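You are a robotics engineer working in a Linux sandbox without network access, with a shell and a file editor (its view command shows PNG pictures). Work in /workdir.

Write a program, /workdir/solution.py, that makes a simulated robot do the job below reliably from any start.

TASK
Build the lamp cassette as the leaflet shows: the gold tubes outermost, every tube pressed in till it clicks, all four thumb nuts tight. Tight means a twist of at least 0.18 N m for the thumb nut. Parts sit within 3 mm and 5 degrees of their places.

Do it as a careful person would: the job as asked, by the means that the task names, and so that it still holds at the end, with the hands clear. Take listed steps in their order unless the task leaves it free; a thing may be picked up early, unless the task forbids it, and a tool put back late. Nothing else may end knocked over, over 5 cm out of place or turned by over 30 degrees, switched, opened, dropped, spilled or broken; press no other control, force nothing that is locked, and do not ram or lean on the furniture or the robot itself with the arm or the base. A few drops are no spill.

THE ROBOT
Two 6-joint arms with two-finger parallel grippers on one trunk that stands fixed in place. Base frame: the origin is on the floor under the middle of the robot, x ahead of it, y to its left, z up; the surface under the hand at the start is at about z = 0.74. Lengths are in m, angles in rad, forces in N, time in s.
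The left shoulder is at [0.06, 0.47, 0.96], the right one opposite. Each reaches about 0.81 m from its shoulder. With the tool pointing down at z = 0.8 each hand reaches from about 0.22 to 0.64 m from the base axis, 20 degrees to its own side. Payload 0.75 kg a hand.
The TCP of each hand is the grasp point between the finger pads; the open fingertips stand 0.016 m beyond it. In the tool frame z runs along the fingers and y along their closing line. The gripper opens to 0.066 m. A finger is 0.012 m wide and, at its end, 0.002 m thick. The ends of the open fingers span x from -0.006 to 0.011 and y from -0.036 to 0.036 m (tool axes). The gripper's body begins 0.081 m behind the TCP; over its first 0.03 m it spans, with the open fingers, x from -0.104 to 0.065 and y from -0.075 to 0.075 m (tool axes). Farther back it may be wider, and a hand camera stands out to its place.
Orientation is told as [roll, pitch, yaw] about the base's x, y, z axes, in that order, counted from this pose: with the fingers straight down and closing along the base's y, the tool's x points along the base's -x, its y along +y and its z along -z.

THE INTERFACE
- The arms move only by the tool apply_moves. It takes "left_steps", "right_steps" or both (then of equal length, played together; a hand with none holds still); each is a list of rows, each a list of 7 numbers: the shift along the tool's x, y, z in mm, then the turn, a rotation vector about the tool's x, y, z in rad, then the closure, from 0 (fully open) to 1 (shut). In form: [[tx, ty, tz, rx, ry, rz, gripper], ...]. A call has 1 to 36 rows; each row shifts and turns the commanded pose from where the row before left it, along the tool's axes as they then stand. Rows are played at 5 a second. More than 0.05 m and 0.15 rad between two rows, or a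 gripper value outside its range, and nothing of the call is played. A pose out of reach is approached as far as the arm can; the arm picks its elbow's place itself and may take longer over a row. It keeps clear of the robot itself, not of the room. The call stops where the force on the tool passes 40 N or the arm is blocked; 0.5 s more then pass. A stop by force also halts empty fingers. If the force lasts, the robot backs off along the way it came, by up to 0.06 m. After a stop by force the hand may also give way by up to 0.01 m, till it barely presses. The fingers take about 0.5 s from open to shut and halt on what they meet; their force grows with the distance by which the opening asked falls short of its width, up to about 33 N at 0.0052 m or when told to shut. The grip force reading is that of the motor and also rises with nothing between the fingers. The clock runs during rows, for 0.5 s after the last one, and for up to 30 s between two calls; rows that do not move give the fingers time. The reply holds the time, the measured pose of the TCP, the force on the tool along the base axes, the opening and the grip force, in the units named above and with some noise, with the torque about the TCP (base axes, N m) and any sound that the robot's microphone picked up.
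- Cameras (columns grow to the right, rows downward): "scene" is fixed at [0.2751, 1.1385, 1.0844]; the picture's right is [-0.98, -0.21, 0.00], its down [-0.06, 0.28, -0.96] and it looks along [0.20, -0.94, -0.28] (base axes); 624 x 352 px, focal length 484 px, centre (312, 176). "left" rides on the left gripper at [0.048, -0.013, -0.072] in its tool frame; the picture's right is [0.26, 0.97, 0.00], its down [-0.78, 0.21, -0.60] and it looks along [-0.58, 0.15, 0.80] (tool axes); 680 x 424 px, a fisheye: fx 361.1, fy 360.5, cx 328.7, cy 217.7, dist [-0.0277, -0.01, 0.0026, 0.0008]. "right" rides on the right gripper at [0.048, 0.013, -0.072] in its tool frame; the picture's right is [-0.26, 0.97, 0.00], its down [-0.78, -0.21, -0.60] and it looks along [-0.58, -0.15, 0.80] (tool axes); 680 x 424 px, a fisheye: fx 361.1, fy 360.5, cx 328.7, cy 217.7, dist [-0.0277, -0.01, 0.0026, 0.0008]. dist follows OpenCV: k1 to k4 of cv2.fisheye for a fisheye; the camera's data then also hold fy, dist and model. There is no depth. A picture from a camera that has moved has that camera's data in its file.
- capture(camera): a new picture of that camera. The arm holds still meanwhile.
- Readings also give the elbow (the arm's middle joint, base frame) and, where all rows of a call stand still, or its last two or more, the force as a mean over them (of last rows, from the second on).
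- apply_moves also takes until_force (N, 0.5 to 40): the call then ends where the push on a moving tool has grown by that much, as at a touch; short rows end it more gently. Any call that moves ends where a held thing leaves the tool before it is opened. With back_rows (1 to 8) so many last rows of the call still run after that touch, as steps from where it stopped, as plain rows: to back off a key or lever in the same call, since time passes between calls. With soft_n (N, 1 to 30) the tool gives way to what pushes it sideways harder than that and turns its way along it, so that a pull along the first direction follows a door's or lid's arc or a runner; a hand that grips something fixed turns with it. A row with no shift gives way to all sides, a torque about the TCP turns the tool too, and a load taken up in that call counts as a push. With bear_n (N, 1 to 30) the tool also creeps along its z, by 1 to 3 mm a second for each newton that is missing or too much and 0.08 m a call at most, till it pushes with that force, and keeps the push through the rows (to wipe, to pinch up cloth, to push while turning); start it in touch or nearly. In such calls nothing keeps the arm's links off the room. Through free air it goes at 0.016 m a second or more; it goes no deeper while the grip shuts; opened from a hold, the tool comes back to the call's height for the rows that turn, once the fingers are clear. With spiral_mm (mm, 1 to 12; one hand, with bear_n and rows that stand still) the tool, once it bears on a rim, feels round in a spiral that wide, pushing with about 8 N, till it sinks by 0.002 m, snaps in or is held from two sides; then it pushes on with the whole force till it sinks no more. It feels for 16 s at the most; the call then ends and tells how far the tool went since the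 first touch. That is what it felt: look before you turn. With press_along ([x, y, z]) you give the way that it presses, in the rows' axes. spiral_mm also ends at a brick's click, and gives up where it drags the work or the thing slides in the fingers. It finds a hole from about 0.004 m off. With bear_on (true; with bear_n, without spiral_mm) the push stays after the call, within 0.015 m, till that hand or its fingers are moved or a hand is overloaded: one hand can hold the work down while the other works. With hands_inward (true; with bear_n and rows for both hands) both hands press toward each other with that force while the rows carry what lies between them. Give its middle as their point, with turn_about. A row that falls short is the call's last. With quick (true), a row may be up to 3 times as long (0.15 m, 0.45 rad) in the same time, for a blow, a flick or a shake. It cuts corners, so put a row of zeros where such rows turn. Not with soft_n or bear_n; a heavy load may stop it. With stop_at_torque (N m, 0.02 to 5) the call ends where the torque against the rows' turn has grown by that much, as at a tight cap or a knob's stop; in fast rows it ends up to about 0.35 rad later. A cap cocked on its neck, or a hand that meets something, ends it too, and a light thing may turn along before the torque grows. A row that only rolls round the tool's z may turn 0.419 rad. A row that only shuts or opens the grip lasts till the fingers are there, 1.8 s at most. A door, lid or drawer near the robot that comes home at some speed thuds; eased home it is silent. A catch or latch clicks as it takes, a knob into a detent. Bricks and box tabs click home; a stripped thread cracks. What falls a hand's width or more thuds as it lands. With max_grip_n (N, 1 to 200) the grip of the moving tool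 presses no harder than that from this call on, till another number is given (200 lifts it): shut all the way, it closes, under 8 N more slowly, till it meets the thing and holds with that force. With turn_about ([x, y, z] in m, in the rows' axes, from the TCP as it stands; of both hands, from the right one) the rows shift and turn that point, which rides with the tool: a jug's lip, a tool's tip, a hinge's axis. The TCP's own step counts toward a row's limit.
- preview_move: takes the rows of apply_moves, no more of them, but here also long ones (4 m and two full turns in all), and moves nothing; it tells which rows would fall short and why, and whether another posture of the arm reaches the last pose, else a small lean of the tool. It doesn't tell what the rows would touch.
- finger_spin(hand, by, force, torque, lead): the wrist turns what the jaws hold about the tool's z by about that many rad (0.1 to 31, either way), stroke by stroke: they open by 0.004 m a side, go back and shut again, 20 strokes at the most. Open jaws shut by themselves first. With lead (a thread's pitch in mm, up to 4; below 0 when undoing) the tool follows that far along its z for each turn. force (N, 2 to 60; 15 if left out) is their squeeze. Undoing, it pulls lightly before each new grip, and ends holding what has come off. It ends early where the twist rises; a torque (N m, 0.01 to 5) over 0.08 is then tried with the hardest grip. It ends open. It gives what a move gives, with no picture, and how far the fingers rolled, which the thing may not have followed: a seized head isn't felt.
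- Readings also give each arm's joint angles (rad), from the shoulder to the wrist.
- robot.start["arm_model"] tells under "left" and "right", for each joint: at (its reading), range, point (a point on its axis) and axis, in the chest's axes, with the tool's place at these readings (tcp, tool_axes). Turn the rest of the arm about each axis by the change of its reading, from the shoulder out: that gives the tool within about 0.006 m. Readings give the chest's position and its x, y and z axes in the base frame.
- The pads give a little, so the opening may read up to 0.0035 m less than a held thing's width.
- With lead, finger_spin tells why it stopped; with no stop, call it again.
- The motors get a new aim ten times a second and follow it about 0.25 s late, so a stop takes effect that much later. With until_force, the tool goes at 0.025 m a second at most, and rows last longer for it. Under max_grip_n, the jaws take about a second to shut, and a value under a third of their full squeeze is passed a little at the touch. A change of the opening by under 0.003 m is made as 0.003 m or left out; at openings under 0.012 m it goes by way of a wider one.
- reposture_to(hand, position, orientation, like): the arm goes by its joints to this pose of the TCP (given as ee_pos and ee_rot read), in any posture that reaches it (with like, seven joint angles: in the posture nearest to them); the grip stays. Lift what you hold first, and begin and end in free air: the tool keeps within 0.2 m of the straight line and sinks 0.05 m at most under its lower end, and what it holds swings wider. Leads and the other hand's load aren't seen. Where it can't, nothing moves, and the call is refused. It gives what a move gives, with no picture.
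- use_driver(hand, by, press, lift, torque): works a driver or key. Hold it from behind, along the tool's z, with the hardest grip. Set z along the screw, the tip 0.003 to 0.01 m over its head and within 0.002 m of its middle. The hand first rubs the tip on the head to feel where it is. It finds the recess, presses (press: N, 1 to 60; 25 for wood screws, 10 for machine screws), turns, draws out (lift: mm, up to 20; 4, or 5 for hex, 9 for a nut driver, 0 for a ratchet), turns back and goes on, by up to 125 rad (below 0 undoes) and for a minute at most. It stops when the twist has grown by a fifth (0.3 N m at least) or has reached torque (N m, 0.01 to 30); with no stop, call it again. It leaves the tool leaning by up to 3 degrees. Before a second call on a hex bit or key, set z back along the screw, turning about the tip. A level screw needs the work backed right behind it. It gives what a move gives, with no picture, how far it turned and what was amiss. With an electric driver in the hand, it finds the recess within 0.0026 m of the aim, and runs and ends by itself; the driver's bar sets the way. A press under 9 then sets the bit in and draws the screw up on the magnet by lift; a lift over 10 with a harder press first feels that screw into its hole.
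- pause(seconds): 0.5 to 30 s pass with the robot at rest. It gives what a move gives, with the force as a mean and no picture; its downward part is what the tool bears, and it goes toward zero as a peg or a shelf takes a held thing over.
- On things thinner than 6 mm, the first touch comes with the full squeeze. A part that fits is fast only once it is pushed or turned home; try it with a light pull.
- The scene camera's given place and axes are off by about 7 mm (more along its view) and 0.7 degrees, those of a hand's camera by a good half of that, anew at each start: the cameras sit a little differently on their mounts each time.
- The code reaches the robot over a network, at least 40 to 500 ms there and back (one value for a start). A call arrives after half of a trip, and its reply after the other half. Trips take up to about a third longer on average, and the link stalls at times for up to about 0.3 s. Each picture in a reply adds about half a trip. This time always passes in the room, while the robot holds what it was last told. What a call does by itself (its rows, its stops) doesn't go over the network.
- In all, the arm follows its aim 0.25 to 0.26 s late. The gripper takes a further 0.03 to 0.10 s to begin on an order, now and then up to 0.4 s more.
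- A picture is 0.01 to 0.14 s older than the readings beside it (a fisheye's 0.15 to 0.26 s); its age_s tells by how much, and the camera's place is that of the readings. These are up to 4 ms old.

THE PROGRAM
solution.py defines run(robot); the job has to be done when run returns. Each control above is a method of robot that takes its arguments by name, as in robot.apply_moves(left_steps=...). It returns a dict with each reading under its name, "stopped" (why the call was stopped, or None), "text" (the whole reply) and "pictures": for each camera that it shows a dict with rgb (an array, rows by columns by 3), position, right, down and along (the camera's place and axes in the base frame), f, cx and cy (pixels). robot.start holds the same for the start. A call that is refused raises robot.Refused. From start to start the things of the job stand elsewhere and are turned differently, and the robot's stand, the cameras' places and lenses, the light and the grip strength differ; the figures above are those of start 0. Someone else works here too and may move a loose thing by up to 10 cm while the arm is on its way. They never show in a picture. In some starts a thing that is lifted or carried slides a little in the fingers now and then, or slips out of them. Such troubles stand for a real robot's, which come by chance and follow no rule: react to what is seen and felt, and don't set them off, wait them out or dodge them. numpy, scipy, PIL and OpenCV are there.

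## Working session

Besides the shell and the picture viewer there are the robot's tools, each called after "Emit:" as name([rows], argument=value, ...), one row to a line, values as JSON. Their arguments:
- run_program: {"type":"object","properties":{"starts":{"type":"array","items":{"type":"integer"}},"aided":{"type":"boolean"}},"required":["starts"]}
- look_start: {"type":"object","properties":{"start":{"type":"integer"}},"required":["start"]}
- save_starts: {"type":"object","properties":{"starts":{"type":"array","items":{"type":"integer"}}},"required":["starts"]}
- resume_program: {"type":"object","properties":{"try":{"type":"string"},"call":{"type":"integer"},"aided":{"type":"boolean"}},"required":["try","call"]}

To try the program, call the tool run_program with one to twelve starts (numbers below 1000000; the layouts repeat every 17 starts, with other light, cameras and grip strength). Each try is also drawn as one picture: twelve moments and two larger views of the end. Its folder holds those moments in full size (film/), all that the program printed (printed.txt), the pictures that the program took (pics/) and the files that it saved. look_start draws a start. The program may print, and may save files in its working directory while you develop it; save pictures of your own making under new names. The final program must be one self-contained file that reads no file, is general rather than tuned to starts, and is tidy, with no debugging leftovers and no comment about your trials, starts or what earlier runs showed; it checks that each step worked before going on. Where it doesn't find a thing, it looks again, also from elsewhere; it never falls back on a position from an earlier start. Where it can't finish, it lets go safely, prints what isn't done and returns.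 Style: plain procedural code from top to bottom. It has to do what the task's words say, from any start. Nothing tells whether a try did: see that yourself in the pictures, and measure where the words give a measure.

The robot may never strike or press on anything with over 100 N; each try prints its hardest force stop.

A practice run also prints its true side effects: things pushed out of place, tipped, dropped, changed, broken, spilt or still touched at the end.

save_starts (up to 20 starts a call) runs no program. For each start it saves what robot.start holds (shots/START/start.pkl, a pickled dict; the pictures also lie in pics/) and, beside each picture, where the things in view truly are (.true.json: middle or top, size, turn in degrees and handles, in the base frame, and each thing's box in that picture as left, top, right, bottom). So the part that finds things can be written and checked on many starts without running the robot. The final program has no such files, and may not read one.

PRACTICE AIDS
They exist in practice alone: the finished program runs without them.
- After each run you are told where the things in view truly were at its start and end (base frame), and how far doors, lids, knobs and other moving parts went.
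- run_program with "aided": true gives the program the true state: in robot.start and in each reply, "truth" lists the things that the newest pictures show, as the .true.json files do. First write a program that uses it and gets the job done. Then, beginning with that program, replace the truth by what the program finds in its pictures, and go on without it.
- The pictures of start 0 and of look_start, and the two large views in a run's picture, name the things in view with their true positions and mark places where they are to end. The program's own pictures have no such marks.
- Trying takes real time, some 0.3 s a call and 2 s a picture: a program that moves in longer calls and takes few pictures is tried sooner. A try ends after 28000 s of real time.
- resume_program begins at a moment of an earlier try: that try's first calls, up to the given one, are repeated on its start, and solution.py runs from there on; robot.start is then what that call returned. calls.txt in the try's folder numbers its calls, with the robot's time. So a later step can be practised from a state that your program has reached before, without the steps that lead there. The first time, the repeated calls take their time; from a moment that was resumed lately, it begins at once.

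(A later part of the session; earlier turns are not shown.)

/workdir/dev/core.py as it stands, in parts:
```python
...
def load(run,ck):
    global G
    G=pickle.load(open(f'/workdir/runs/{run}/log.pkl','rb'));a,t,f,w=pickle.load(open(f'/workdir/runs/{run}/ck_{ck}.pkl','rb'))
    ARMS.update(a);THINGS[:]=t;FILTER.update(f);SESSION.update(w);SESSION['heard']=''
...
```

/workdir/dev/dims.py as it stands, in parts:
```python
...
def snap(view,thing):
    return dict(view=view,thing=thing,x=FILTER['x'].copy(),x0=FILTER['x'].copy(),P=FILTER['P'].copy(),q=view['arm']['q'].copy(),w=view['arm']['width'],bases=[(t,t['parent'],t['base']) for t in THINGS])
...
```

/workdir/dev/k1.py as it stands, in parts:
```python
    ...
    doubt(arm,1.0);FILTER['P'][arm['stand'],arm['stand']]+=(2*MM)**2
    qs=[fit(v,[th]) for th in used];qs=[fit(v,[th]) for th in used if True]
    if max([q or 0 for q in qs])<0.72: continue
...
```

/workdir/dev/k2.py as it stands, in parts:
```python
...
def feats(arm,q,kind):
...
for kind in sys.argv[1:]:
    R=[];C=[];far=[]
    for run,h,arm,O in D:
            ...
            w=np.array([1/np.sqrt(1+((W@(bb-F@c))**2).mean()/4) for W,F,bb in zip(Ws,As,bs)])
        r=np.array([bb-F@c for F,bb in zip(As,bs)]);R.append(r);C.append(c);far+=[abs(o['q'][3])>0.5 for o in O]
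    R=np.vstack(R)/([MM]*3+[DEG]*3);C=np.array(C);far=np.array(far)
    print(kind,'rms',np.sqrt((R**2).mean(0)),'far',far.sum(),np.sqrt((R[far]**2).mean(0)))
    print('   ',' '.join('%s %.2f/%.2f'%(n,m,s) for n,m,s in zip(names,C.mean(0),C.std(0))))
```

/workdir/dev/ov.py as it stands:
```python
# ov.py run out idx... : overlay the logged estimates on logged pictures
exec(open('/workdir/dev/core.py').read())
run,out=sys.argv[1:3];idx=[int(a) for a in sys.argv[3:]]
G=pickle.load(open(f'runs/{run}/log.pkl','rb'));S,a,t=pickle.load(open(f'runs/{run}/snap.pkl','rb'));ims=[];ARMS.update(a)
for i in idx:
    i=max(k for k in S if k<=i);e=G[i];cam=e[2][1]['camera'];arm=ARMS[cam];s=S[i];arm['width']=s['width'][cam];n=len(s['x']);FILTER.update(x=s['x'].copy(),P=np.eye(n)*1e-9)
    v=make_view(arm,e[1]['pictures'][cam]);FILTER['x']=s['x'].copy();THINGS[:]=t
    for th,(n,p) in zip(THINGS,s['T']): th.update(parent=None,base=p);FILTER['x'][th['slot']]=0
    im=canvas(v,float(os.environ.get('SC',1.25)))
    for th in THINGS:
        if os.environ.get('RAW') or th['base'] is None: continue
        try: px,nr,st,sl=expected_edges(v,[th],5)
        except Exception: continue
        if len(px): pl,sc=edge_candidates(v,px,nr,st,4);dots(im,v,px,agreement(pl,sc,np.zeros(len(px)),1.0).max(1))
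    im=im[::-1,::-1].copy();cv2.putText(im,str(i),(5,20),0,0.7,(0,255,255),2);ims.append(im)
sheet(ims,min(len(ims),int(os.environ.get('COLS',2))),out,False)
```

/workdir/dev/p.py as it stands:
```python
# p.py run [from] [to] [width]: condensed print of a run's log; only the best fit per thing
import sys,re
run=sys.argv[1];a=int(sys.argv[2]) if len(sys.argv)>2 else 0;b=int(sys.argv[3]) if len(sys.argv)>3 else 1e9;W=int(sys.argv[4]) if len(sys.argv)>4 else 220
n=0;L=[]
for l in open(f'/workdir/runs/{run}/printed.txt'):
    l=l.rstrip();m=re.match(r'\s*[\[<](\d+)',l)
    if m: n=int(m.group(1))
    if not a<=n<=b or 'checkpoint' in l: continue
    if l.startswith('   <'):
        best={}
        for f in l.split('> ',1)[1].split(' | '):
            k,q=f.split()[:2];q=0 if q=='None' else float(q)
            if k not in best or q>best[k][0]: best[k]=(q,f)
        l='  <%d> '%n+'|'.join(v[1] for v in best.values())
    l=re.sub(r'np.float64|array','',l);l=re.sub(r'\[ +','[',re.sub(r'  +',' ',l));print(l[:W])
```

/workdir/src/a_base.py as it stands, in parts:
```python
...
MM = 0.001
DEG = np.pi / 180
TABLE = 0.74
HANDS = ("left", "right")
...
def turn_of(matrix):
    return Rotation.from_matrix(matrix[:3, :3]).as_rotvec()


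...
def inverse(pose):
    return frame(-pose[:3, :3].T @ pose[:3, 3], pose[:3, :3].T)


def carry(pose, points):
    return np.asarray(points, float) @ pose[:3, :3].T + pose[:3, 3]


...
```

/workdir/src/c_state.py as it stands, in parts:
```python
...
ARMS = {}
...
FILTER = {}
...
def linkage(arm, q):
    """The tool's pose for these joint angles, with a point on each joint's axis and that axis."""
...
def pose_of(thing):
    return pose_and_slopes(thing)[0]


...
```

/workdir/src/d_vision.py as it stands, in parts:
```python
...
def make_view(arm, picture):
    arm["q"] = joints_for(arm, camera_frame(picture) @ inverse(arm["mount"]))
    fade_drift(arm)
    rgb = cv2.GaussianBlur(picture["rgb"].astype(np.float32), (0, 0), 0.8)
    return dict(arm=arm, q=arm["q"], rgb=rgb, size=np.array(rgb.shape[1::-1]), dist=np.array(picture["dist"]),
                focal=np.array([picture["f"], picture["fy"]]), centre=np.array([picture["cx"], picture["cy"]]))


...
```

```bash
cd /workdir && python3 - <<'EOF'
s=open('dev/k2.py').read()
s=s.replace("R=[];C=[];far=[]","R=[];C=[];far=[];X=[];SD=[]").replace("R.append(r);","R.append(r);X+=[((W@rr)**2).mean() for W,rr in zip(Ws,r)];SD+=[np.sqrt(np.diag(o['cov'])) for o in O];")
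s=s.replace("print(kind,'rms',np.sqrt((R**2).mean(0)),'far',far.sum(),np.sqrt((R[far]**2).mean(0)))","X=np.array(X);print(kind,'mad',1.5*np.median(abs(R),0),'far',far.sum(),1.5*np.median(abs(R[far]),0),'chi',np.percentile(X,[50,75,90]),np.percentile(X[far],[50,75,90]),'logsum %.0f'%np.log(1+X).sum())")
s+="print(np.median(SD,0)/([MM]*3+[DEG]*3))\n"
open('dev/k2.py','w').write(s)
EOF
python3 dev/k2.py - s sw sb sg sm sx swb swm sbm swbgmx | cut -c1-330
```

```text
- mad [1.73 2.16 1.81 0.48 0.54 0.34] far 35 [2.72 4.74 3.74 0.89 0.61 0.43] chi [ 2.5   7.29 30.34] [ 5.14 18.19 58.02] logsum 1231
    o0 -0.12/0.27 o1 0.06/0.09 o2 -0.02/0.20 o3 0.24/0.81 o4 0.05/0.41 o5 -0.07/0.86 sx -0.08/1.49 sy 0.46/0.72 sz -0.04/0.74
s mad [1.75 2.08 1.73 0.46 0.47 0.34] far 35 [2.87 4.69 3.58 0.87 0.66 0.35] chi [ 2.25  7.17 30.1 ] [ 5.7  17.57 52.76] logsum 1198
    o0 -0.12/0.27 o1 0.24/0.17 o2 -0.18/0.18 o3 0.24/0.80 o4 0.02/0.41 o5 -0.07/0.86 sx -0.27/1.39 sy 0.47/0.75 sz 0.24/0.85 sag1 0.68/0.66 sag2 -1.13/1.27 sag4 1.53/1.12
sw mad [1.55 1.81 1.71 0.45 0.41 0.36] far 35 [2.56 3.65 3.28 0.51 0.6  0.61] chi [ 1.96  6.16 27.61] [ 4.84 19.08 48.69] logsum 1129
    o0 -0.13/0.26 o1 0.19/0.15 o2 -0.14/0.17 o3 0.23/0.83 o4 -0.14/0.40 o5 -0.08/0.87 sx -0.20/1.35 sy 0.40/0.66 sz 0.69/0.87 sag1 0.40/0.63 sag2 -1.61/1.46 sag4 -0.99/0.85 w3 0.31/0.43 w4 0.39/0.12 w5 -0.21/0.75
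sb mad [1.67 1.81 1.79 0.43 0.45 0.38] far 35 [3.03 3.4  3.51 0.59 0.73 0.57] chi [ 2.09  5.82 28.76] [ 4.3  22.26 50.94] logsum 1145
    o0 -0.13/0.27 o1 0.20/0.16 o2 -0.18/0.20 o3 0.23/0.82 o4 -0.06/0.37 o5 -0.09/0.87 sx -0.18/1.38 sy 0.48/0.70 sz 0.44/0.84 sag1 0.51/0.70 sag2 -1.63/1.49 sag4 0.34/1.19 b3 0.19/0.28 b4 0.27/0.16 b5 -0.11/0.44
sg mad [1.7  1.93 1.69 0.45 0.45 0.33] far 35 [3.08 2.66 3.89 0.65 0.58 0.48] chi [ 1.95  6.65 29.33] [ 4.66 19.19 41.05] logsum 1149
    o0 -0.09/0.24 o1 0.09/0.14 o2 -0.05/0.24 o3 0.25/0.80 o4 -0.25/0.34 o5 -0.06/0.87 sx -0.05/1.37 sy 0.37/0.74 sz 0.53/0.96 sag1 -0.31/0.67 sag2 -0.51/0.88 sag4 0.31/0.86 g0 0.16/0.21 g1 -0.19/0.28 g2 0.05/0.30 g3 -0.45/1.09 g4 0.42/0.27 g5 -0.06/0.09
sm mad [1.25 1.25 1.76 0.39 0.41 0.34] far 35 [2.43 1.19 3.57 0.27 0.41 0.49] chi [ 1.48  4.89 24.87] [ 1.8  13.23 44.72] logsum 1025
    o0 -0.10/0.25 o1 0.26/0.13 o2 -0.08/0.16 o3 0.21/0.79 o4 -0.12/0.40 o5 -0.04/0.89 sx -0.08/1.21 sy 0.13/0.71 sz 0.50/0.90 sag1 0.72/0.48 sag2 -0.49/0.87 sag4 0.42/0.83 m0 -0.04/0.07 m1 0.33/0.17 t0 0.95/0.34 t1 0.00/0.23
sx mad [1.66 2.1  1.79 0.46 0.46 0.32] far 35 [2.93 4.22 3.57 0.71 0.66 0.41] chi [ 2.07  6.71 29.29] [ 6.89 15.64 49.53] logsum 1158
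    o0 -0.13/0.28 o1 0.23/0.15 o2 -0.17/0.19 o3 0.21/0.78 o4 0.03/0.40 o5 -0.04/0.89 sx -0.09/1.47 sy 0.40/0.85 sz 0.19/0.77 sag1 0.65/0.68 sag2 -1.04/1.26 sag4 1.69/1.01 x1 0.04/0.23 x2 0.04/0.19 x3 -0.04/0.61 x4 0.03/0.71 x5 -0.05/0.32
swb mad [1.47 1.72 1.74 0.41 0.42 0.37] far 35 [2.71 3.18 3.33 0.67 0.58 0.54] chi [ 1.91  5.8  27.36] [ 4.41 17.16 48.58] logsum 1113
    o0 -0.13/0.26 o1 0.18/0.15 o2 -0.12/0.18 o3 0.23/0.82 o4 -0.13/0.40 o5 -0.08/0.87 sx -0.12/1.38 sy 0.43/0.65 sz 0.69/0.87 sag1 0.40/0.64 sag2 -1.57/1.47 sag4 -0.92/0.77 w3 0.44/0.78 w4 0.33/0.31 w5 -0.04/0.10 b3 -0.04/0.53 b4 0.02/0.33 b5 -0.20/0.47
swm mad [1.25 1.26 1.76 0.38 0.41 0.34] far 35 [2.34 1.32 3.63 0.28 0.44 0.43] chi [ 1.44  4.93 25.89] [ 2.07 14.11 44.6 ] logsum 1020
    o0 -0.10/0.26 o1 0.26/0.13 o2 -0.09/0.15 o3 0.22/0.79 o4 -0.12/0.41 o5 -0.04/0.90 sx -0.07/1.20 sy 0.11/0.70 sz 0.49/0.93 sag1 0.74/0.48 sag2 -0.53/0.99 sag4 0.25/0.53 w3 -0.03/0.24 w4 -0.00/0.11 w5 -0.05/0.65 m0 -0.03/0.06 m1 0.34/0.20 t0 0.98/0.36 t1 -0.02/0.26
sbm mad [1.25 1.27 1.77 0.38 0.41 0.34] far 35 [2.26 1.22 3.49 0.28 0.46 0.42] chi [ 1.47  4.84 25.35] [ 1.98 13.52 44.69] logsum 1020
    o0 -0.10/0.25 o1 0.26/0.13 o2 -0.08/0.16 o3 0.21/0.79 o4 -0.12/0.40 o5 -0.04/0.90 sx -0.06/1.22 sy 0.11/0.71 sz 0.49/0.91 sag1 0.74/0.48 sag2 -0.45/0.93 sag4 0.50/0.91 b3 -0.03/0.13 b4 -0.02/0.11 b5 0.01/0.33 m0 -0.03/0.06 m1 0.35/0.18 t0 0.99/0.33 t1 -0.01/0.25
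swbgmx mad [1.24 1.3  1.77 0.38 0.37 0.31] far 35 [2.32 1.39 3.23 0.36 0.48 0.36] chi [ 1.33  4.76 23.07] [ 1.28 13.24 40.45] logsum 981
    o0 -0.07/0.27 o1 0.19/0.13 o2 0.02/0.30 o3 0.23/0.79 o4 -0.05/0.39 o5 -0.01/0.88 sx 0.09/1.17 sy -0.06/0.62 sz 0.41/0.80 sag1 0.29/0.59 sag2 -0.37/0.62 sag4 0.08/0.31 w3 0.18/0.47 w4 0.12/0.34 w5 0.01/0.08 b3 -0.04/0.27 b4 -0.02/0.22 b5 0.04/0.41 g0 0.07/0.09 g1 -0.17/0.25 g2 -0.12/0.25 g3 -0.22/0.68 g4 -0.18/0.41 g5 -0.05/0
[0.51 0.51 0.36 0.11 0.15 0.13]
```

```bash
cd /workdir && cat >> dev/k2.py <<'EOF'
if os.environ.get('SHOW'):
    np.set_printoptions(precision=1)
    for (run,h,arm,O),c in zip([d for d in D if len(d[3])>=15],C):
        if run+h!=os.environ['SHOW']: continue
        for o in O:
            tool,F,names=feats(arm,o['q'],kind);b=np.r_[(o['pose']-tool)[:3,3],turn_of(o['pose'][:3,:3]@tool[:3,:3].T)];r=(b-F@c)/([MM]*3+[DEG]*3)
            print(o['k'],'q',o['q'],'h %.0f'%((tool[2,3]-TABLE)/MM),'r',r,'sd %.1f'%(np.sqrt(o['cov'][2,2])/MM),[round(q,2) for q in o['qs'] if q],'w %.0f'%(o['load']/MM))
EOF
SHOW=040_start105left python3 dev/k2.py sm | sed 's/  */ /g; s/\[ /[/g' | tail -n +4 | head -64
```

```text
(no output)
```

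```bash
cd /workdir && ls d/k1*; SHOW=1_040_start105left python3 dev/k2.py sm | tail -n +4 | wc -l;  sed -i 's/f\[6:-4\]/f[5:-4]/' dev/k2.py; SHOW=040_start105left python3 dev/k2.py sm | sed 's/  */ /g; s/\[ /[/g' | tail -n +4 | head -64
```

```text
d/k1_040_start103.pkl
d/k1_040_start105.pkl
d/k1_040_start106.pkl
d/k1_040_start112.pkl
d/k1_040_start113.pkl
d/k1_040_start114.pkl
d/k1_040_start116.pkl
d/k1_040_start117.pkl
0
7 q [0.1 -0.3 1.8 -0. 1.8 -0. ] h 349 r [-1.4 0.6 -0.3 0.3 -0.1 -0.4] sd 2.1 [0.98] w 66
10 q [-0.3 -0.3 1.8 -0.1 1.8 -0. ] h 343 r [-1. -0.5 -3.8 0.2 -0.4 0.2] sd 1.1 [0.83, 1.0] w 66
13 q [-0.6 -0.3 1.8 -0.1 1.8 -0. ] h 343 r [-0.2 -0.6 -0.5 0.1 -0.1 -0. ] sd 0.9 [0.97, 0.75, 1.0] w 66
16 q [-0.9 -0.3 1.8 -0.1 1.8 -0. ] h 336 r [0.5 -0.1 -1. 0.1 -0. -0.1] sd 0.7 [0.95, 0.77, 0.92, 1.0] w 66
19 q [-1.2 -0.3 1.8 -0.1 1.8 -0. ] h 338 r [0.8 -0.3 -0.1 0. 0.1 -0.1] sd 0.8 [0.96, 0.9, 0.99] w 66
43 q [-0.7 0.7 1.3 -0.4 1.3 -0.6] h 83 r [-0.2 0.7 0.2 -0. 0.2 -0.5] sd 0.2 [0.75, 0.56] w 63
52 q [-0.8 0.6 1.5 -0.4 1.3 -0.7] h 90 r [-0.5 -0.2 0.3 0. 0.2 -0.4] sd 0.2 [0.74] w 63
60 q [-0.9 0. 1.7 -0.1 1.6 -0. ] h 277 r [2. 0.3 0.2 0. 0.3 -0.1] sd 0.4 [0.92, 0.75, 0.96, 0.99, 0.91] w 66
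63 q [-0.3 -0.2 1.9 -0.1 1.6 -0. ] h 281 r [0.8 -1. -0.4 0.3 0.1 -0.1] sd 0.6 [0.84, 0.78, 1.0] w 66
67 q [-0.3 0.4 1.8 -0.1 0.9 1.3] h 98 r [-2.7 8.3 14.2 1.8 -0.9 0. ] sd 0.2 [0.89, 0.68] w 21
71 q [-0.3 0.5 1.9 -0.1 0.8 1.3] h 57 r [0.6 5.9 7.9 1.3 0.1 -0.3] sd 0.3 [0.84, 0.57] w 21
77 q [-0.3 0.4 1.9 -0.1 0.9 1.3] h 77 r [-0.6 -0.8 -0.4 0.1 -0.4 -0. ] sd 0.2 [0.82, 0.88] w 10
81 q [-0.8 0.7 1.3 -0.1 1.1 0.7] h 87 r [-0.9 -0.9 -0. 0.5 -0.4 0.1] sd 0.3 [0.62, 1.0] w 10
85 q [-0.8 0.7 1.3 -0.1 1.1 0.8] h 69 r [0.2 0.7 2.6 0.3 1.5 0.3] sd 0.3 [0.65, 1.0] w 10
89 q [-0.8 0.8 1.3 -0.1 1.1 0.8] h 48 r [0.1 1.6 -0.4 -0.7 -0. -0.3] sd 0.3 [0.74] w 10
91 q [-0.8 0.8 1.3 -0.1 1.1 0.8] h 48 r [0.5 1.4 -1.2 -0.9 -0.4 -0.5] sd 0.3 [0.75] w 10
103 q [-0.8 0.7 1.3 -0.1 1.1 0.7] h 76 r [-0.2 -0.8 -0.1 0.4 0.1 0.1] sd 0.2 [0.75, 0.97] w 20
107 q [-0.3 0.5 1.7 -0.1 1. 1.3] h 100 r [1.6 0.2 0.2 -0.3 0.6 -0. ] sd 0.2 [0.62, 0.94] w 20
111 q [-0.3 0.5 1.7 -0.1 0.9 1.3] h 57 r [0.7 -0.4 -0.1 -0.3 -0.2 -0. ] sd 0.4 [0.74, 0.83] w 20
117 q [-0.3 0.5 1.7 -0.1 1. 1.3] h 77 r [6.5 6. 10.2 0. -0.6 0.4] sd 0.2 [0.85] w 10
121 q [-0.9 0.6 1.4 -0.1 1.1 0.7] h 86 r [0.1 -1.6 -0.5 0.3 -0.1 0.1] sd 0.1 [0.67, 0.98] w 10
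125 q [-0.8 0.7 1.4 -0.1 1.1 0.7] h 69 r [-0.9 0. -0.5 -0.3 -0.6 -0.2] sd 0.1 [0.69, 0.83] w 10
129 q [-0.8 0.7 1.5 -0.1 1. 0.7] h 49 r [-0. 0.7 -0.3 -0.5 0. -0.2] sd 0.1 [0.78] w 10
131 q [-0.8 0.7 1.5 -0.1 1. 0.7] h 48 r [-0. 0.9 -0.4 -0.5 0. -0.2] sd 0.1 [0.8] w 10
160 q [-0.9 0.7 1.4 -0. 1.1 0.7] h 72 r [-0.1 0.7 -0.9 -0.5 -0.2 -0.4] sd 0.1 [0.76, 0.82] w 20
164 q [-0.2 0.7 1.3 -0.1 1.2 1.3] h 99 r [-0.9 1.5 0.2 -0.6 0.1 0.2] sd 0.7 [0.77, 0.21] w 20
168 q [-0.2 0.7 1.4 -0.1 1.1 1.3] h 56 r [-0.4 -1. -1.8 -0.7 0.1 0.1] sd 1.2 [0.81] w 20
178 q [-0.9 0.6 1.5 -0.1 1. 0.6] h 85 r [0.5 -0.4 -0.4 -0.1 0.1 0.1] sd 0.3 [0.75] w 10
182 q [-0.9 0.6 1.6 -0.1 1. 0.6] h 69 r [-0.4 0.1 -0.8 -0.3 -0.4 0. ] sd 0.2 [0.74] w 10
188 q [-0.9 0.6 1.6 -0.1 0.9 0.6] h 47 r [-0.2 0.7 -0.8 -0.7 -0.2 -0. ] sd 0.1 [0.73] w 10
201 q [-0.9 0.6 1.5 -0.1 1. 0.6] h 71 r [0.4 0.8 -0.6 -0.6 0. -0.1] sd 0.1 [0.78] w 20
205 q [-0.4 0.2 2.1 0. 0.9 1.1] h 99 r [-13.7 10.2 11.3 0.8 -0.4 1.3] sd 0.4 [0.94, 0.37] w 20
209 q [-0.4 0.3 2.1 0.1 0.8 1.1] h 56 r [0.3 11.7 8.8 0.7 -1.8 0.9] sd 0.3 [0.96, 0.39] w 20
219 q [-1. 0.6 1.6 -0. 1.1 0.5] h 86 r [0.6 -0.9 0.8 0.1 0.4 0.2] sd 0.3 [0.76] w 10
242 q [-1. 0.6 1.6 -0. 1.1 0.5] h 73 r [0.3 0.2 0.3 -0.2 0.3 -0.1] sd 0.2 [0.77] w 20
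246 q [-0.2 0.6 1.5 -0.1 1.1 1.3] h 99 r [-0.1 -0.6 -1. -0.1 0.1 0. ] sd 0.4 [0.86] w 20
250 q [-0.2 0.6 1.6 -0.1 0.9 1.3] h 57 r [1.6 -0.8 -0.8 -0.3 0.7 0.2] sd 0.4 [0.84] w 20
256 q [-0.2 0.6 1.6 -0.1 1. 1.3] h 79 r [-0.8 -1. -0.5 -0.1 0.2 0.2] sd 0.6 [0.94] w 10
260 q [-0.8 0.8 1.2 -0. 1.2 0.8] h 88 r [-1.1 -0.2 1. 0.9 -0.4 0.1] sd 0.6 [0.82, 0.93] w 10
264 q [-0.8 0.8 1.1 -0.1 1.2 0.8] h 69 r [1.3 -2.5 -1.2 0.3 1. 0.1] sd 0.6 [0.8, 0.99] w 10
285 q [-0.8 1.1 0.7 0.1 1.6 0.7] h 35 r [0.5 0.5 -0.7 -0.4 -0.2 0. ] sd 0.4 [0.81] w 10
291 q [-0.8 1. 0.7 0.1 1.6 0.7] h 73 r [1.1 1.1 -0.9 -0.8 0. -0.1] sd 0.5 [0.88] w 20
295 q [-0.3 0.3 2. -0.1 0.9 1.2] h 99 r [-7.8 9. 12.9 1.7 -0.4 0.9] sd 0.4 [0.89, 0.08] w 20
299 q [-0.3 0.4 2. -0.1 0.8 1.2] h 57 r [-9.2 11.8 7.8 0.5 -0.1 0.8] sd 0.3 [0.84, 0.29] w 20
307 q [-0.3 0.3 2. -0.1 0.8 1.3] h 78 r [-8.2 11.8 10.3 0.7 0.5 0.9] sd 0.6 [0.87, 0.28] w 10
354 q [-0.6 0.3 1.9 -0.1 0.9 1. ] h 94 r [-0.1 -0.9 4.4 1. 0. -0.1] sd 0.3 [0.85, 0.49] w 63
363 q [-0.6 0.3 1.9 -0.1 0.9 1. ] h 94 r [-0.7 -1.7 4. 0.9 0.4 0.5] sd 0.2 [0.83, 0.74] w 63
372 q [-0.6 0.4 1.9 -0.1 0.9 1. ] h 94 r [0.8 -1.1 4.6 1. -0.1 -0.4] sd 0.3 [0.84, 0.5] w 63
381 q [-0.5 0.3 2.1 -0.7 0.7 -1.6] h 96 r [0.5 0.8 -1. -0.1 -0.1 -0.4] sd 0.2 [0.74, 0.71] w 63
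389 q [-0.9 0.2 1.5 -0.1 1.7 -0. ] h 280 r [0.9 0.5 -0.6 0. 0. -0.2] sd 0.5 [0.83, 0.66, 0.99, 0.96] w 63
428 q [0.1 0.6 1.6 -0.1 0.9 -1.5] h 49 r [0.6 3.2 -0.9 -0.5 0.7 -0.5] sd 0.1 [0.54, 0.94] w 63
438 q [-0.8 0.5 1.6 -0. 1.1 0.7] h 126 r [-0.4 -1. 1.5 0.3 -0.1 0.1] sd 0.4 [0.77, 0.74] w 51
442 q [-0.8 0.5 1.6 -0. 1.1 0.7] h 112 r [-0.3 -1.1 1.3 0.3 -0.2 0.2] sd 0.4 [0.78, 0.55] w 51
571 q [-0.7 0.7 1.3 -0.1 1.2 -0.2] h 77 r [1.7 -1.7 -0.9 0.7 -0.4 0.8] sd 0.3 [0.92, 0.48] w 24
583 q [0.1 0.3 2.2 -0.1 0.7 0.1] h 51 r [0.4 -0.3 4. -0.1 0.5 0.2] sd 0.9 [0.83] w 38
593 q [-0.9 0.3 1.8 -0.1 1.1 -0.2] h 130 r [-4.4 0.7 3. -0.6 0.7 0.2] sd 1.0 [0.87, 0.29] w 24
597 q [-0.9 0.3 1.8 -0.1 1. -0.2] h 113 r [-4.5 0.9 3.8 -0.8 1. 0.2] sd 1.1 [0.76, 0.29] w 24
601 q [-0.9 0.4 1.9 -0.1 1. -0.2] h 92 r [-5.5 6.4 4. 1. 0.5 0.5] sd 0.8 [0.74, 0.17] w 24
630 q [-0.9 0.3 1.8 -0.1 1. -0.2] h 115 r [-4.5 0.9 2.7 -0.6 0.8 0.3] sd 0.9 [0.8, 0.29] w 38
634 q [-0.5 0.2 2.2 -0.2 0.9 2.5] h 92 r [0.8 -1.8 -1.3 0.5 -0.1 -0.3] sd 0.8 [0.56, 0.73] w 38
638 q [-0.5 0.3 2.2 -0.2 0.8 2.5] h 54 r [1.7 -0.8 -0.3 0.6 0.2 -1.1] sd 0.6 [0.98, 0.76] w 38
644 q [-0.5 0.2 2.2 -0.2 0.8 2.5] h 75 r [2.2 -0.5 -1.8 0. 0.6 -1.5] sd 0.8 [0.64, 0.85] w 25
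648 q [-1.2 0.8 1. -0. 1.2 -0.2] h 130 r [2.3 0. 3. -0.3 1.1 0.1] sd 1.9 [0.88] w 25
652 q [-1.2 0.8 1. -0. 1.1 -0.2] h 114 r [-3.1 2.7 4.8 -0.4 1.1 -0.6] sd 1.8 [0.82] w 25
```

```bash
cd /workdir && cat > dev/k3.py <<'EOF'
exec(open('/workdir/dev/core.py').read())
import re
np.set_printoptions(precision=1)
CEN=dict(guard=(0,0,12.5),cover=(0,0,10),nut=(0,0,9),ruby=(0,0,0),gold=(0,0,0));SE=[];CO=[]
for run in sys.argv[1:]:
    S,a,t=pickle.load(open(f'runs/{run}/snap.pkl','rb'));G=pickle.load(open(f'runs/{run}/log.pkl','rb'));ARMS.update(a);ks=sorted(S)
    for h in HANDS:
        arm=ARMS[h];x=S[ks[-1]]['x'];se=arm['mount'][:3,:3]@x[arm['seat'][:3]]/MM;SE.append(se);A=[];B=[]
        for k in ks:
            if not G[k][2] or G[k][2][1].get('camera')!=h: continue
            s=S[k];FILTER.update(x=s['x'].copy(),P=np.eye(len(x))*1e-14);v=make_view(arm,G[k][1]['pictures'][h]);FILTER['x']=s['x'].copy();tool=pose_of(arm)
            for nm,p in s['T']:
                if p is None or nm not in CEN: continue
                c=carry(p,np.array(CEN[nm])*MM);loc=carry(inverse(tool),c)
                if np.linalg.norm(loc)>0.06: continue
                T=[q for q in G[k][1]['truth'] if nm in q['name'] and np.linalg.norm(q['centre']-c)<0.02]
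                if not T: continue
                rd,pts,ax=linkage(arm,v['q']);w=carry(rd,loc);J=np.cross(ax,w-pts).T;lev=np.cross(ax,rd[:3,3]-pts)[:,2]
                A.append(np.c_[J*3*DEG,np.eye(3)*3*MM,J[:,[1,2,4]]*lev[[1,2,4]]*0.02,rd[:3,:2]*3*MM]);B.append(T[0]['centre']-w)
        if len(A)<25: print(run,h,se);continue
        A=np.vstack(A)/MM;B=np.concatenate(B)/MM;Hh=np.linalg.inv(A.T@A/4+np.eye(14));c=Hh@A.T@B/4;r=(B-A@c).reshape(-1,3);CO.append(c)
        c0=np.linalg.solve(A[:,:12].T@A[:,:12]/4+np.eye(12),A[:,:12].T@B/4);r0=(B-A[:,:12]@c0).reshape(-1,3)
        print(run,h,'seat',se,'n',len(r),'t',c[-2:]*3,'+-',np.sqrt(np.diag(Hh))[-2:]*3,'rms',r.std(0),'without',r0.std(0))
print(np.mean(SE,0),np.std(SE,0));print(np.mean(CO,0).round(2).tolist())
EOF
python3 dev/k3.py $(cd runs; ls -d 040*) | sed 's/  */ /g'
```

```text
040_start103 left seat [ 1.9 -0.2 -1.2] n 151 t [ 1.8 -0.1] +- [0.2 0.2] rms [0.5 0.8 0.9] without [0.7 1.7 0.9]
040_start103 right seat [-4. -4.6 -0.6] n 35 t [ 2.6 -0.3] +- [0.4 0.4] rms [0.4 0.8 0.7] without [0.7 1.8 0.7]
040_start105 left seat [-6.5 -1.2 3.3] n 129 t [ 3.1 -0.1] +- [0.2 0.2] rms [0.5 0.9 0.9] without [1.1 2.4 1. ]
040_start105 right seat [-0.4 0.3 -4.6] n 42 t [ 1.9 -0.9] +- [0.4 0.4] rms [0.5 0.5 0.6] without [1. 1.5 0.7]
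040_start106 left seat [-1.5 -6.2 -2.3] n 134 t [ 2.4 -0.4] +- [0.2 0.2] rms [0.4 0.9 1. ] without [1. 2. 1.]
040_start106 right seat [-2.5 -0.2 -1.5] n 68 t [ 1.4 -0.2] +- [0.5 0.4] rms [0.5 0.7 0.5] without [0.6 0.9 0.5]
040_start112 left seat [-4.6 -3.4 -2.3] n 143 t [2.8 0.3] +- [0.2 0.2] rms [0.5 0.8 1.3] without [0.9 2.4 1.3]
040_start112 right seat [-2.7 -4.3 1.5] n 34 t [ 2.8 -0.6] +- [0.5 0.5] rms [0.5 1. 0.8] without [1. 1.7 0.9]
040_start113 left seat [-5.6 1.1 5.6] n 145 t [ 2.6 -0.7] +- [0.2 0.2] rms [0.8 0.6 1. ] without [2.4 1.4 1. ]
040_start113 right seat [ 0.7 3.7 -5.9] n 33 t [1.6 0.1] +- [0.5 0.5] rms [0.6 0.4 0.8] without [0.8 0.7 0.8]
040_start114 left seat [-8.9 -1.6 9.2] n 166 t [2.6 1. ] +- [0.2 0.2] rms [0.5 1. 1.2] without [0.8 2.3 1.3]
040_start114 right seat [-5.5 3.8 -5. ] n 37 t [ 3. -1.2] +- [0.6 0.5] rms [0.4 0.7 0.5] without [0.7 1.3 0.7]
040_start116 left seat [ 0.2 0.6 -6.4] n 92 t [2.8 1.1] +- [0.5 0.5] rms [1.1 0.5 1.3] without [1.5 0.9 1.2]
040_start116 right [-7.9 0.9 1.4]
040_start117 left seat [-7.2 -1.1 -1.7] n 121 t [2.6 0.5] +- [0.3 0.4] rms [1. 1. 1.3] without [1.4 1.5 1.1]
040_start117 right [-3.5 -5.2 2.9]
[-3.6 -1.1 -0.5] [3.1 2.9 4.1]
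[-0.06, 0.05, 0.02, 0.15, -0.1, 0.07, -0.18, -0.03, -0.29, 0.03, 0.14, 0.31, 0.81, -0.04]
```

```bash
cd /workdir && cat > dev/k4.py <<'EOF'
exec(open('/workdir/dev/core.py').read())
R=[]
for run in sorted(glob.glob('runs/0[34]*/snap.pkl')):
    try: S,a,t=pickle.load(open(run,'rb'))
    except Exception: continue
    if len(S)<120 or 'mount' not in a['left']: continue
    x=S[max(S)]['x']
    for h in HANDS:
        arm=a[h];M=arm['mount'][:3,:3];R.append(np.r_[M@x[arm['seat'][:3]]/MM,M@x[arm['seat'][3:]]/DEG,x[arm['lens']]*[1,1,1,1,100],x[arm['sag']]/DEG,x[arm['stand']]/MM])
R=np.array(R);print(len(R));print(R[::2].mean(0));print(R[1::2].mean(0));print(R.std(0))
EOF
python3 dev/k4.py; ls shots | wc -l; sed -i 's/fit(v,\[th\]) for th in used\];qs=\[fit(v,\[th\]) for th in used if True\]/fit(v,[th]) for th in used]/' dev/k1.py
```

```text
26
[-3.73  0.09 -0.07 -0.06 -0.37 -0.21 -1.04 -1.64  0.45 -0.27  0.02  0.54  0.02 -0.44 -1.92  2.13 -0.32]
[-2.35  0.39 -1.22 -0.09 -0.39  0.14 -0.9  -1.37  0.26 -0.61 -0.05  0.17 -0.11 -0.07 -1.95 -0.95  0.55]
[2.97 3.19 3.81 0.24 0.36 0.33 1.77 0.8  1.63 1.32 0.33 0.63 0.59 0.74 3.13 2.8  1.84]
17
```

```bash
cd /workdir && python3 dev/p.py 040_start117 430 500 200 | cut -c1-200; echo ...; python3 dev/p.py 040_start117 722 830 200 | cut -c1-200; echo ...;  python3 dev/p.py 040_start117 1020 1066 260; SC=1.1 python3 dev/ov.py 040_start117 v/a.png 439 445 449 460
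```

```text
 <430> housing0 0.85 [-1.7 -0. -0.9]|guard2 0.95 [0.1 0.3 -0.5]
[430 t=617] place guard2 True (([-0.14, 0.23, 0.38, 0. , -0. ]), ([0.356, -0.002, 0.793], -2.0, 0))
[430 t=617] ===== install ['cover', 'studs4']
[430 t=617] plan_part cost 10.2 left cover3 lean 35 width 52 shift None
 <435> finger 0.85 [-0. 0. 0.]|cover3 0.89 [-0.4 -8.2 4. ]
 <439> finger 0.91 [0. 0. 0.]|cover3 0.81 [-2.1 0.7 5.1]
 <451> cover3 0.63 [-3.2 -0. 4.8]
[451 t=651] take cover3 True width 51.2 in hand [-1.96 -0.06 5.85 -0.63 -0.18 -0.47]
 <455> cover3 0.68 [2.4 -0. -7.2]|housing0 0.79 [-11.8 -9.2 -5. ]|studs4 0.87 [-0.3 -0.4 -0.1]
[455 t=659] inspect_seat True err [19.66 11.68 40.33 1.58 5.38 1.62]
 <459> cover3 0.67 [0. -0. -0.1]|housing0 0.87 [-1. -2.7 -3.4]|studs4 0.88 [0.2 -0.4 -0.3]
[459 t=664] inspect_seat True err [36.32 1.45 35.64 1.26 0.51 -0.14]
 <463> cover3 0.61 [-0.1 0. 0.1]|housing0 0.73 [-0.8 -1.8 -1.5]|studs4 None [0. 0. 0.]
[463 t=668] inspect_seat True err [0.99 1.85 22.37 -0.47 0.41 0.22]
 <467> cover3 0.63 [-0. 0. 0.1]|housing0 0.70 [-0.1 -0.3 -0. ]|studs4 None [0. 0. 0.]
[467 t=672] inspect_seat True err [-1.07 -0.37 22.92 -0.28 0.15 -0.26]
[471 t=677] sink from err [0.6 -1.46 21.47 -0.46 -0.2 0.27] dz [-0. -0.2] dxy [0.2 1.1] to err [1.61 -2.04 21.24 -0.56 -0.42 0.02]
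[475 t=681] sink from err [0.47 -1.28 21.24 -0.54 -0.29 0.05] dz [-0.4 -0.5] dxy [0.7 0.8] to err [1.14 -1.88 20.72 -0.76 -0.55 -0. ]
[480 t=687] sink from err [-0.83 -2.02 21.19 -0.31 -0.4 0.1 ] dz [0. -0.7 -0.7] dxy [0.8 1.3 1.4] to err [0.42 -2.71 20.44 -0.62 -0.51 -0.05]
[484 t=691] sink from err [1.63 -1.4 20.62 -0.53 -0.14 0.09] dz [-0. -0.] dxy [0.3 1.1] to err [2.59 -2.06 20.59 -0.56 -0.4 -0.42]
[488 t=696] sink from err [-0.31 0.11 20.95 -0.2 -0.16 -0. ] dz [-0. -0.] dxy [0.8 0.9] to err [0.53 -0.32 20.91 -0.41 -0.36 -0.27]
[492 t=700] sink from err [0.78 -2.34 21.02 -0.11 -0.33 0.31] dz [-0.1 -0.3] dxy [0.4 0.7] to err [1.5 -2.71 20.7 -0.16 -0.68 -0.11]
[496 t=705] sink from err [1.84 0.43 20.94 -0.06 -0.17 -0.13] dz [-0.3 -0.3] dxy [0.7 0.7] to err [2.52 0.01 20.62 -0.12 -0.42 -0.41]
[496 t=705] place cover3 False (([2.52, 0.01, 20.62, -0.12, -0.42]), ([0.455, -0.006, 0.814], -1.0, 3))
 <500> cover3 0.68 [0. -0.2 0.1]|housing0 0.93 [-1.5 -0.5 1.2]|studs4 0.81 [0.2 -0.1 -0.3]
[500 t=709] inspect_seat True err [33.39 0.47 56.02 -0.07 -0.39 -0.6 ]
...
[722 t=952] sink from err [-1.52 -2.43 21.95 -0.32 -0.29 0.19] dz [-0.3 -0.4] dxy [1.2 1.3] to err [-0.38 -3.04 21.51 -0.54 -0.29 0.03]
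[722 t=952] place cover3 False (([-0.38, -3.04, 21.51, -0.54, -0.29]), ([0.457, -0.005, 0.814], -2.0, 3))
 <727> housing0 0.85 [-6.9 2.6 0.1]
 [731 t=971 apply_moves] stopped in row 8 (right hand): the force on the tool passed its limit at 44 N (the readings are from after the stop); the commanded pose is now the measured one
[731 t=971] stroke right False [-0.4, 0.0, -1.3] tips z 27.3 lean 9
 <736> housing0 0.82 [-3.4 -1.3 0.3]
 [740 t=984 apply_moves] stopped in row 10 (right hand): the force on the tool passed its limit at 41 N (the readings are from after the stop); the commanded pose is now the measured one
[740 t=984] stroke right False [-3.3, -2.5, -1.1] tips z 27.6 lean 10
 <745> housing0 0.80 [-3.5 -1.5 1. ]
 <748> housing0 0.89 [-1. -4.2 -0.4]|cradle1 0.65 [-2.4 -5.2 -0.7]|cover5 1.00 [-0.8 -1.8 -1. ]|nut7 0.80 [-4.5 -2.9 -15.3]
[748 t=996] shove [0. 0.03 0. ] -> (([363.98, 17.46]), (-1.1484065680133984)) true ([0.36, 0.015, 0.771], 179.0, 0)
 <753> cover3 0.65 [-0.7 0.2 3.3]
[759 t=1014] sink from dz [-1.3 -3.3 -4.5 -6.2 -8. -8.3] dxy [0.1 0.8 1.3] to
 <763> cover3 0.72 [8.4 -13.8 2.9]
[763 t=1018] plan_part cost 9.5 left cover3 lean 30 width 52 shift None
 <767> finger 0.95 [0. -0. 0.]|cover3 0.86 [-16.1 6.2 5. ]
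 <771> finger 0.95 [0. 0. -0.]|cover3 0.60 [0.1 -3.6 3.1]
[771 t=1031] forget cover3
[771 t=1031] take cover3 False width 64.8 in hand
 <774> cover3 1.00 [-5.9 -1.3 7.1]
[774 t=1039] plan_part cost 8.5 left cover3 lean 30 width 52 shift None
 <778> finger 0.95 [0. 0. -0.]|cover3 1.00 [-0.3 8.5 3. ]
[778 t=1048] take cover3 False width 64.8 in hand
[778 t=1048] plan_part cost 9.1 left cover3 lean 30 width 52 shift None
 <782> finger 0.95 [0. 0. 0.]|cover3 0.93 [-0. 1.1 0.1]
 <786> finger 0.95 [0. 0. -0.]|cover3 0.77 [-1.9 -6.1 7.6]
 [788 t=1064 reposture_to] stopped (left hand): the force on the tool passed its limit at 42 N (the readings are from after the stop); the commanded pose is now the measured one
[788 t=1064] settle False miss 11.25
[788 t=1064] take cover3 False width 64.8 in hand
[788 t=1064] plan_part cost 11.6 left cover3 lean 30 width 52 shift None
 <792> finger 0.95 [0. 0. 0.]|cover3 0.79 [-10.9 7.8 6.5]
 <798> finger 0.95 [0. 0. -0.]|cover3 0.72 [-1.8 15.5 0.2]
[798 t=1079] take cover3 False width 64.8 in hand
[798 t=1079] plan_part cost 11.3 left cover3 lean 30 width 52 shift None
 <802> finger 0.95 [0. -0. 0.]|cover3 0.94 [-11.7 -13.5 5.1]
 <806> finger 0.95 [0. 0. 0.]|cover3 0.72 [-2.4 -5.7 3.1]
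[812 t=1105] take cover3 False width 66.0 in hand
[812 t=1105] plan_part cost 10.8 left cover3 lean 35 width 52 shift None
 <816> finger 0.92 [-0. 0. 0.]|cover3 0.77 [-8.9 9.2 8.2]
[816 t=1111] take cover3 False width 66.0 in hand
[816 t=1111] plan_part cost 13.6 left cover3 lean -0 width 52 shift [0. 0.09 0. ]
 <820> finger 0.83 [-0. -0. 0.]|cover3 0.96 [-19.6 -20. -3.5]
 <824> finger 0.97 [0. 0. 0.]|cover3 0.94 [-3.3 -3.5 0.5]
 <830> cover3 0.90 [-3.5 0.2 -1.5]
[830 t=1133] take cover3 True width 51.2 in hand [-3.04 0.04 -1.9 -0.27 -2.36 0.18]
...
 <1020> housing0 0.89 [-0.3 2. -0.9]|nut7 0.89 [-0.7 0.1 2.2]
[1020 t=1423] place nut7 True (([0.16, -0.12, 6.31, 0. , -0. ]), ([0.49, -0.042, 0.803], -119.0, 0))
[1020 t=1423] ===== install ['nut', 'studs4']
[1020 t=1423] plan_part cost 1.1 left nut9 lean -15 width 25 shift None
 [1022 reposture_to] REFUSED it found no way there; nothing moved
 [1023 t=1429 apply_moves] left hand out of reach, approached as far as the arm can: row 1 (row 1: the arm would meet the robot's body; short by 0.009 m and 0.017 rad)
 [1026 t=1432 apply_moves] left hand out of reach, approached as far as the arm can: row 1 (row 1: the arm would meet the robot's body; short by 0.038 m and 0.017 rad)
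 <1025> finger 0.99 [0. 0. 0.]|nut9 1.00 [-7. -2.1 -5.7]
[1026 t=1432] settle False miss 24.80
[1026 t=1432] take nut9 False width 38.7 in hand
[1026 t=1432] plan_part cost 1.1 left nut9 lean -15 width 25 shift None
 <1030> finger 1.00 [0. 0. 0.]|nut9 1.00 [0.6 -0.2 -1.4]
 <1036> finger 1.00 [0. -0. 0.]|nut9 0.97 [0.6 -0.2 -0.9]
 [1042 t=1451 reposture_to] stopped (left hand): the arm was blocked (arm near the robot's body); the commanded pose is now the measured one
[1042 t=1451] settle False miss 5.97
[1042 t=1451] take nut9 False width 38.5 in hand
[1042 t=1451] plan_part cost 1.1 left nut9 lean -15 width 25 shift None
 [1044 reposture_to] REFUSED it found no way there; nothing moved
 <1047> finger 1.00 [0. 0. 0.]|nut9 1.00 [-0.3 0.1 -0.4]
 <1055> finger 1.00 [-0. -0. 0.]|nut9 0.96 [0.6 -0.3 -0.4]
 [1061 t=1474 reposture_to] stopped (left hand): the arm was blocked (arm near the robot's body); the commanded pose is now the measured one
[1061 t=1474] settle False miss 6.49
[1061 t=1474] take nut9 False width 38.5 in hand
[1061 t=1474] plan_part cost 1.1 left nut9 lean -15 width 25 shift None
 [1063 reposture_to] REFUSED it found no way there; nothing moved
 <1066> finger 1.00 [-0. -0. 0.]|nut9 1.00 [-0.4 0.1 -0.4]
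```

View /workdir/v/a.png

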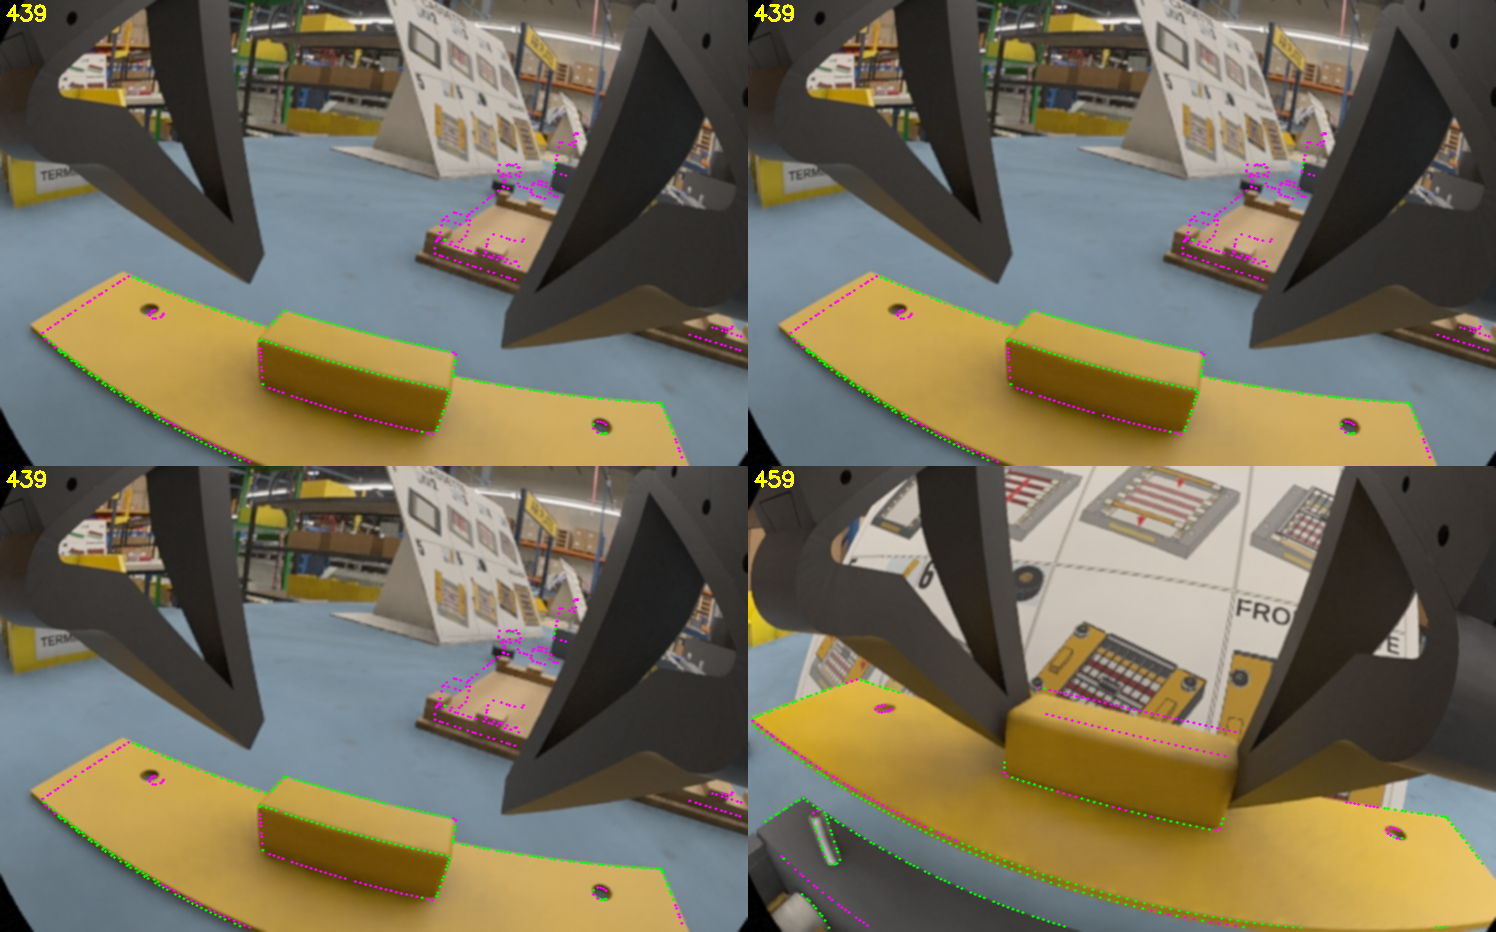

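```bash
cd /workdir && cat > dev/z1.py <<'EOF'
exec(open('/workdir/dev/core.py').read())
G=pickle.load(open(f'runs/{sys.argv[1]}/log.pkl','rb'));ims=[]
for a in sys.argv[2:]:
    i,x0,y0,w,h=map(int,a.split(','));im=list(G[i][1]['pictures'].values())[0]['rgb'][::-1,::-1,::-1]
    im=(255*(im[y0:y0+h,x0:x0+w]/255.)**0.7).astype(np.uint8);ims.append(cv2.resize(im,(1400,int(1400*h/w)),interpolation=cv2.INTER_CUBIC))
cv2.imwrite('v/a.png',np.vstack(ims))
for t in G[i][1]['truth']:
    if 'cover' in t['name']: print(t)
EOF
python3 dev/z1.py 040_start117 439,10,230,440,194 459,200,190,400,190
```

```text
{'name': 'end cover', 'centre': [0.493, -0.005, 0.827], 'size': [0.054, 0.223, 0.02], 'yaw': -2.0, 'tilt': 3, 'foot_top_z': [0.812, 0.841]}
{'name': 'end cover', 'centre': [0.363, -0.325, 0.75], 'size': [0.054, 0.223, 0.02], 'yaw': -157.0, 'tilt': 0, 'foot_top_z': [0.74, 0.76]}
```

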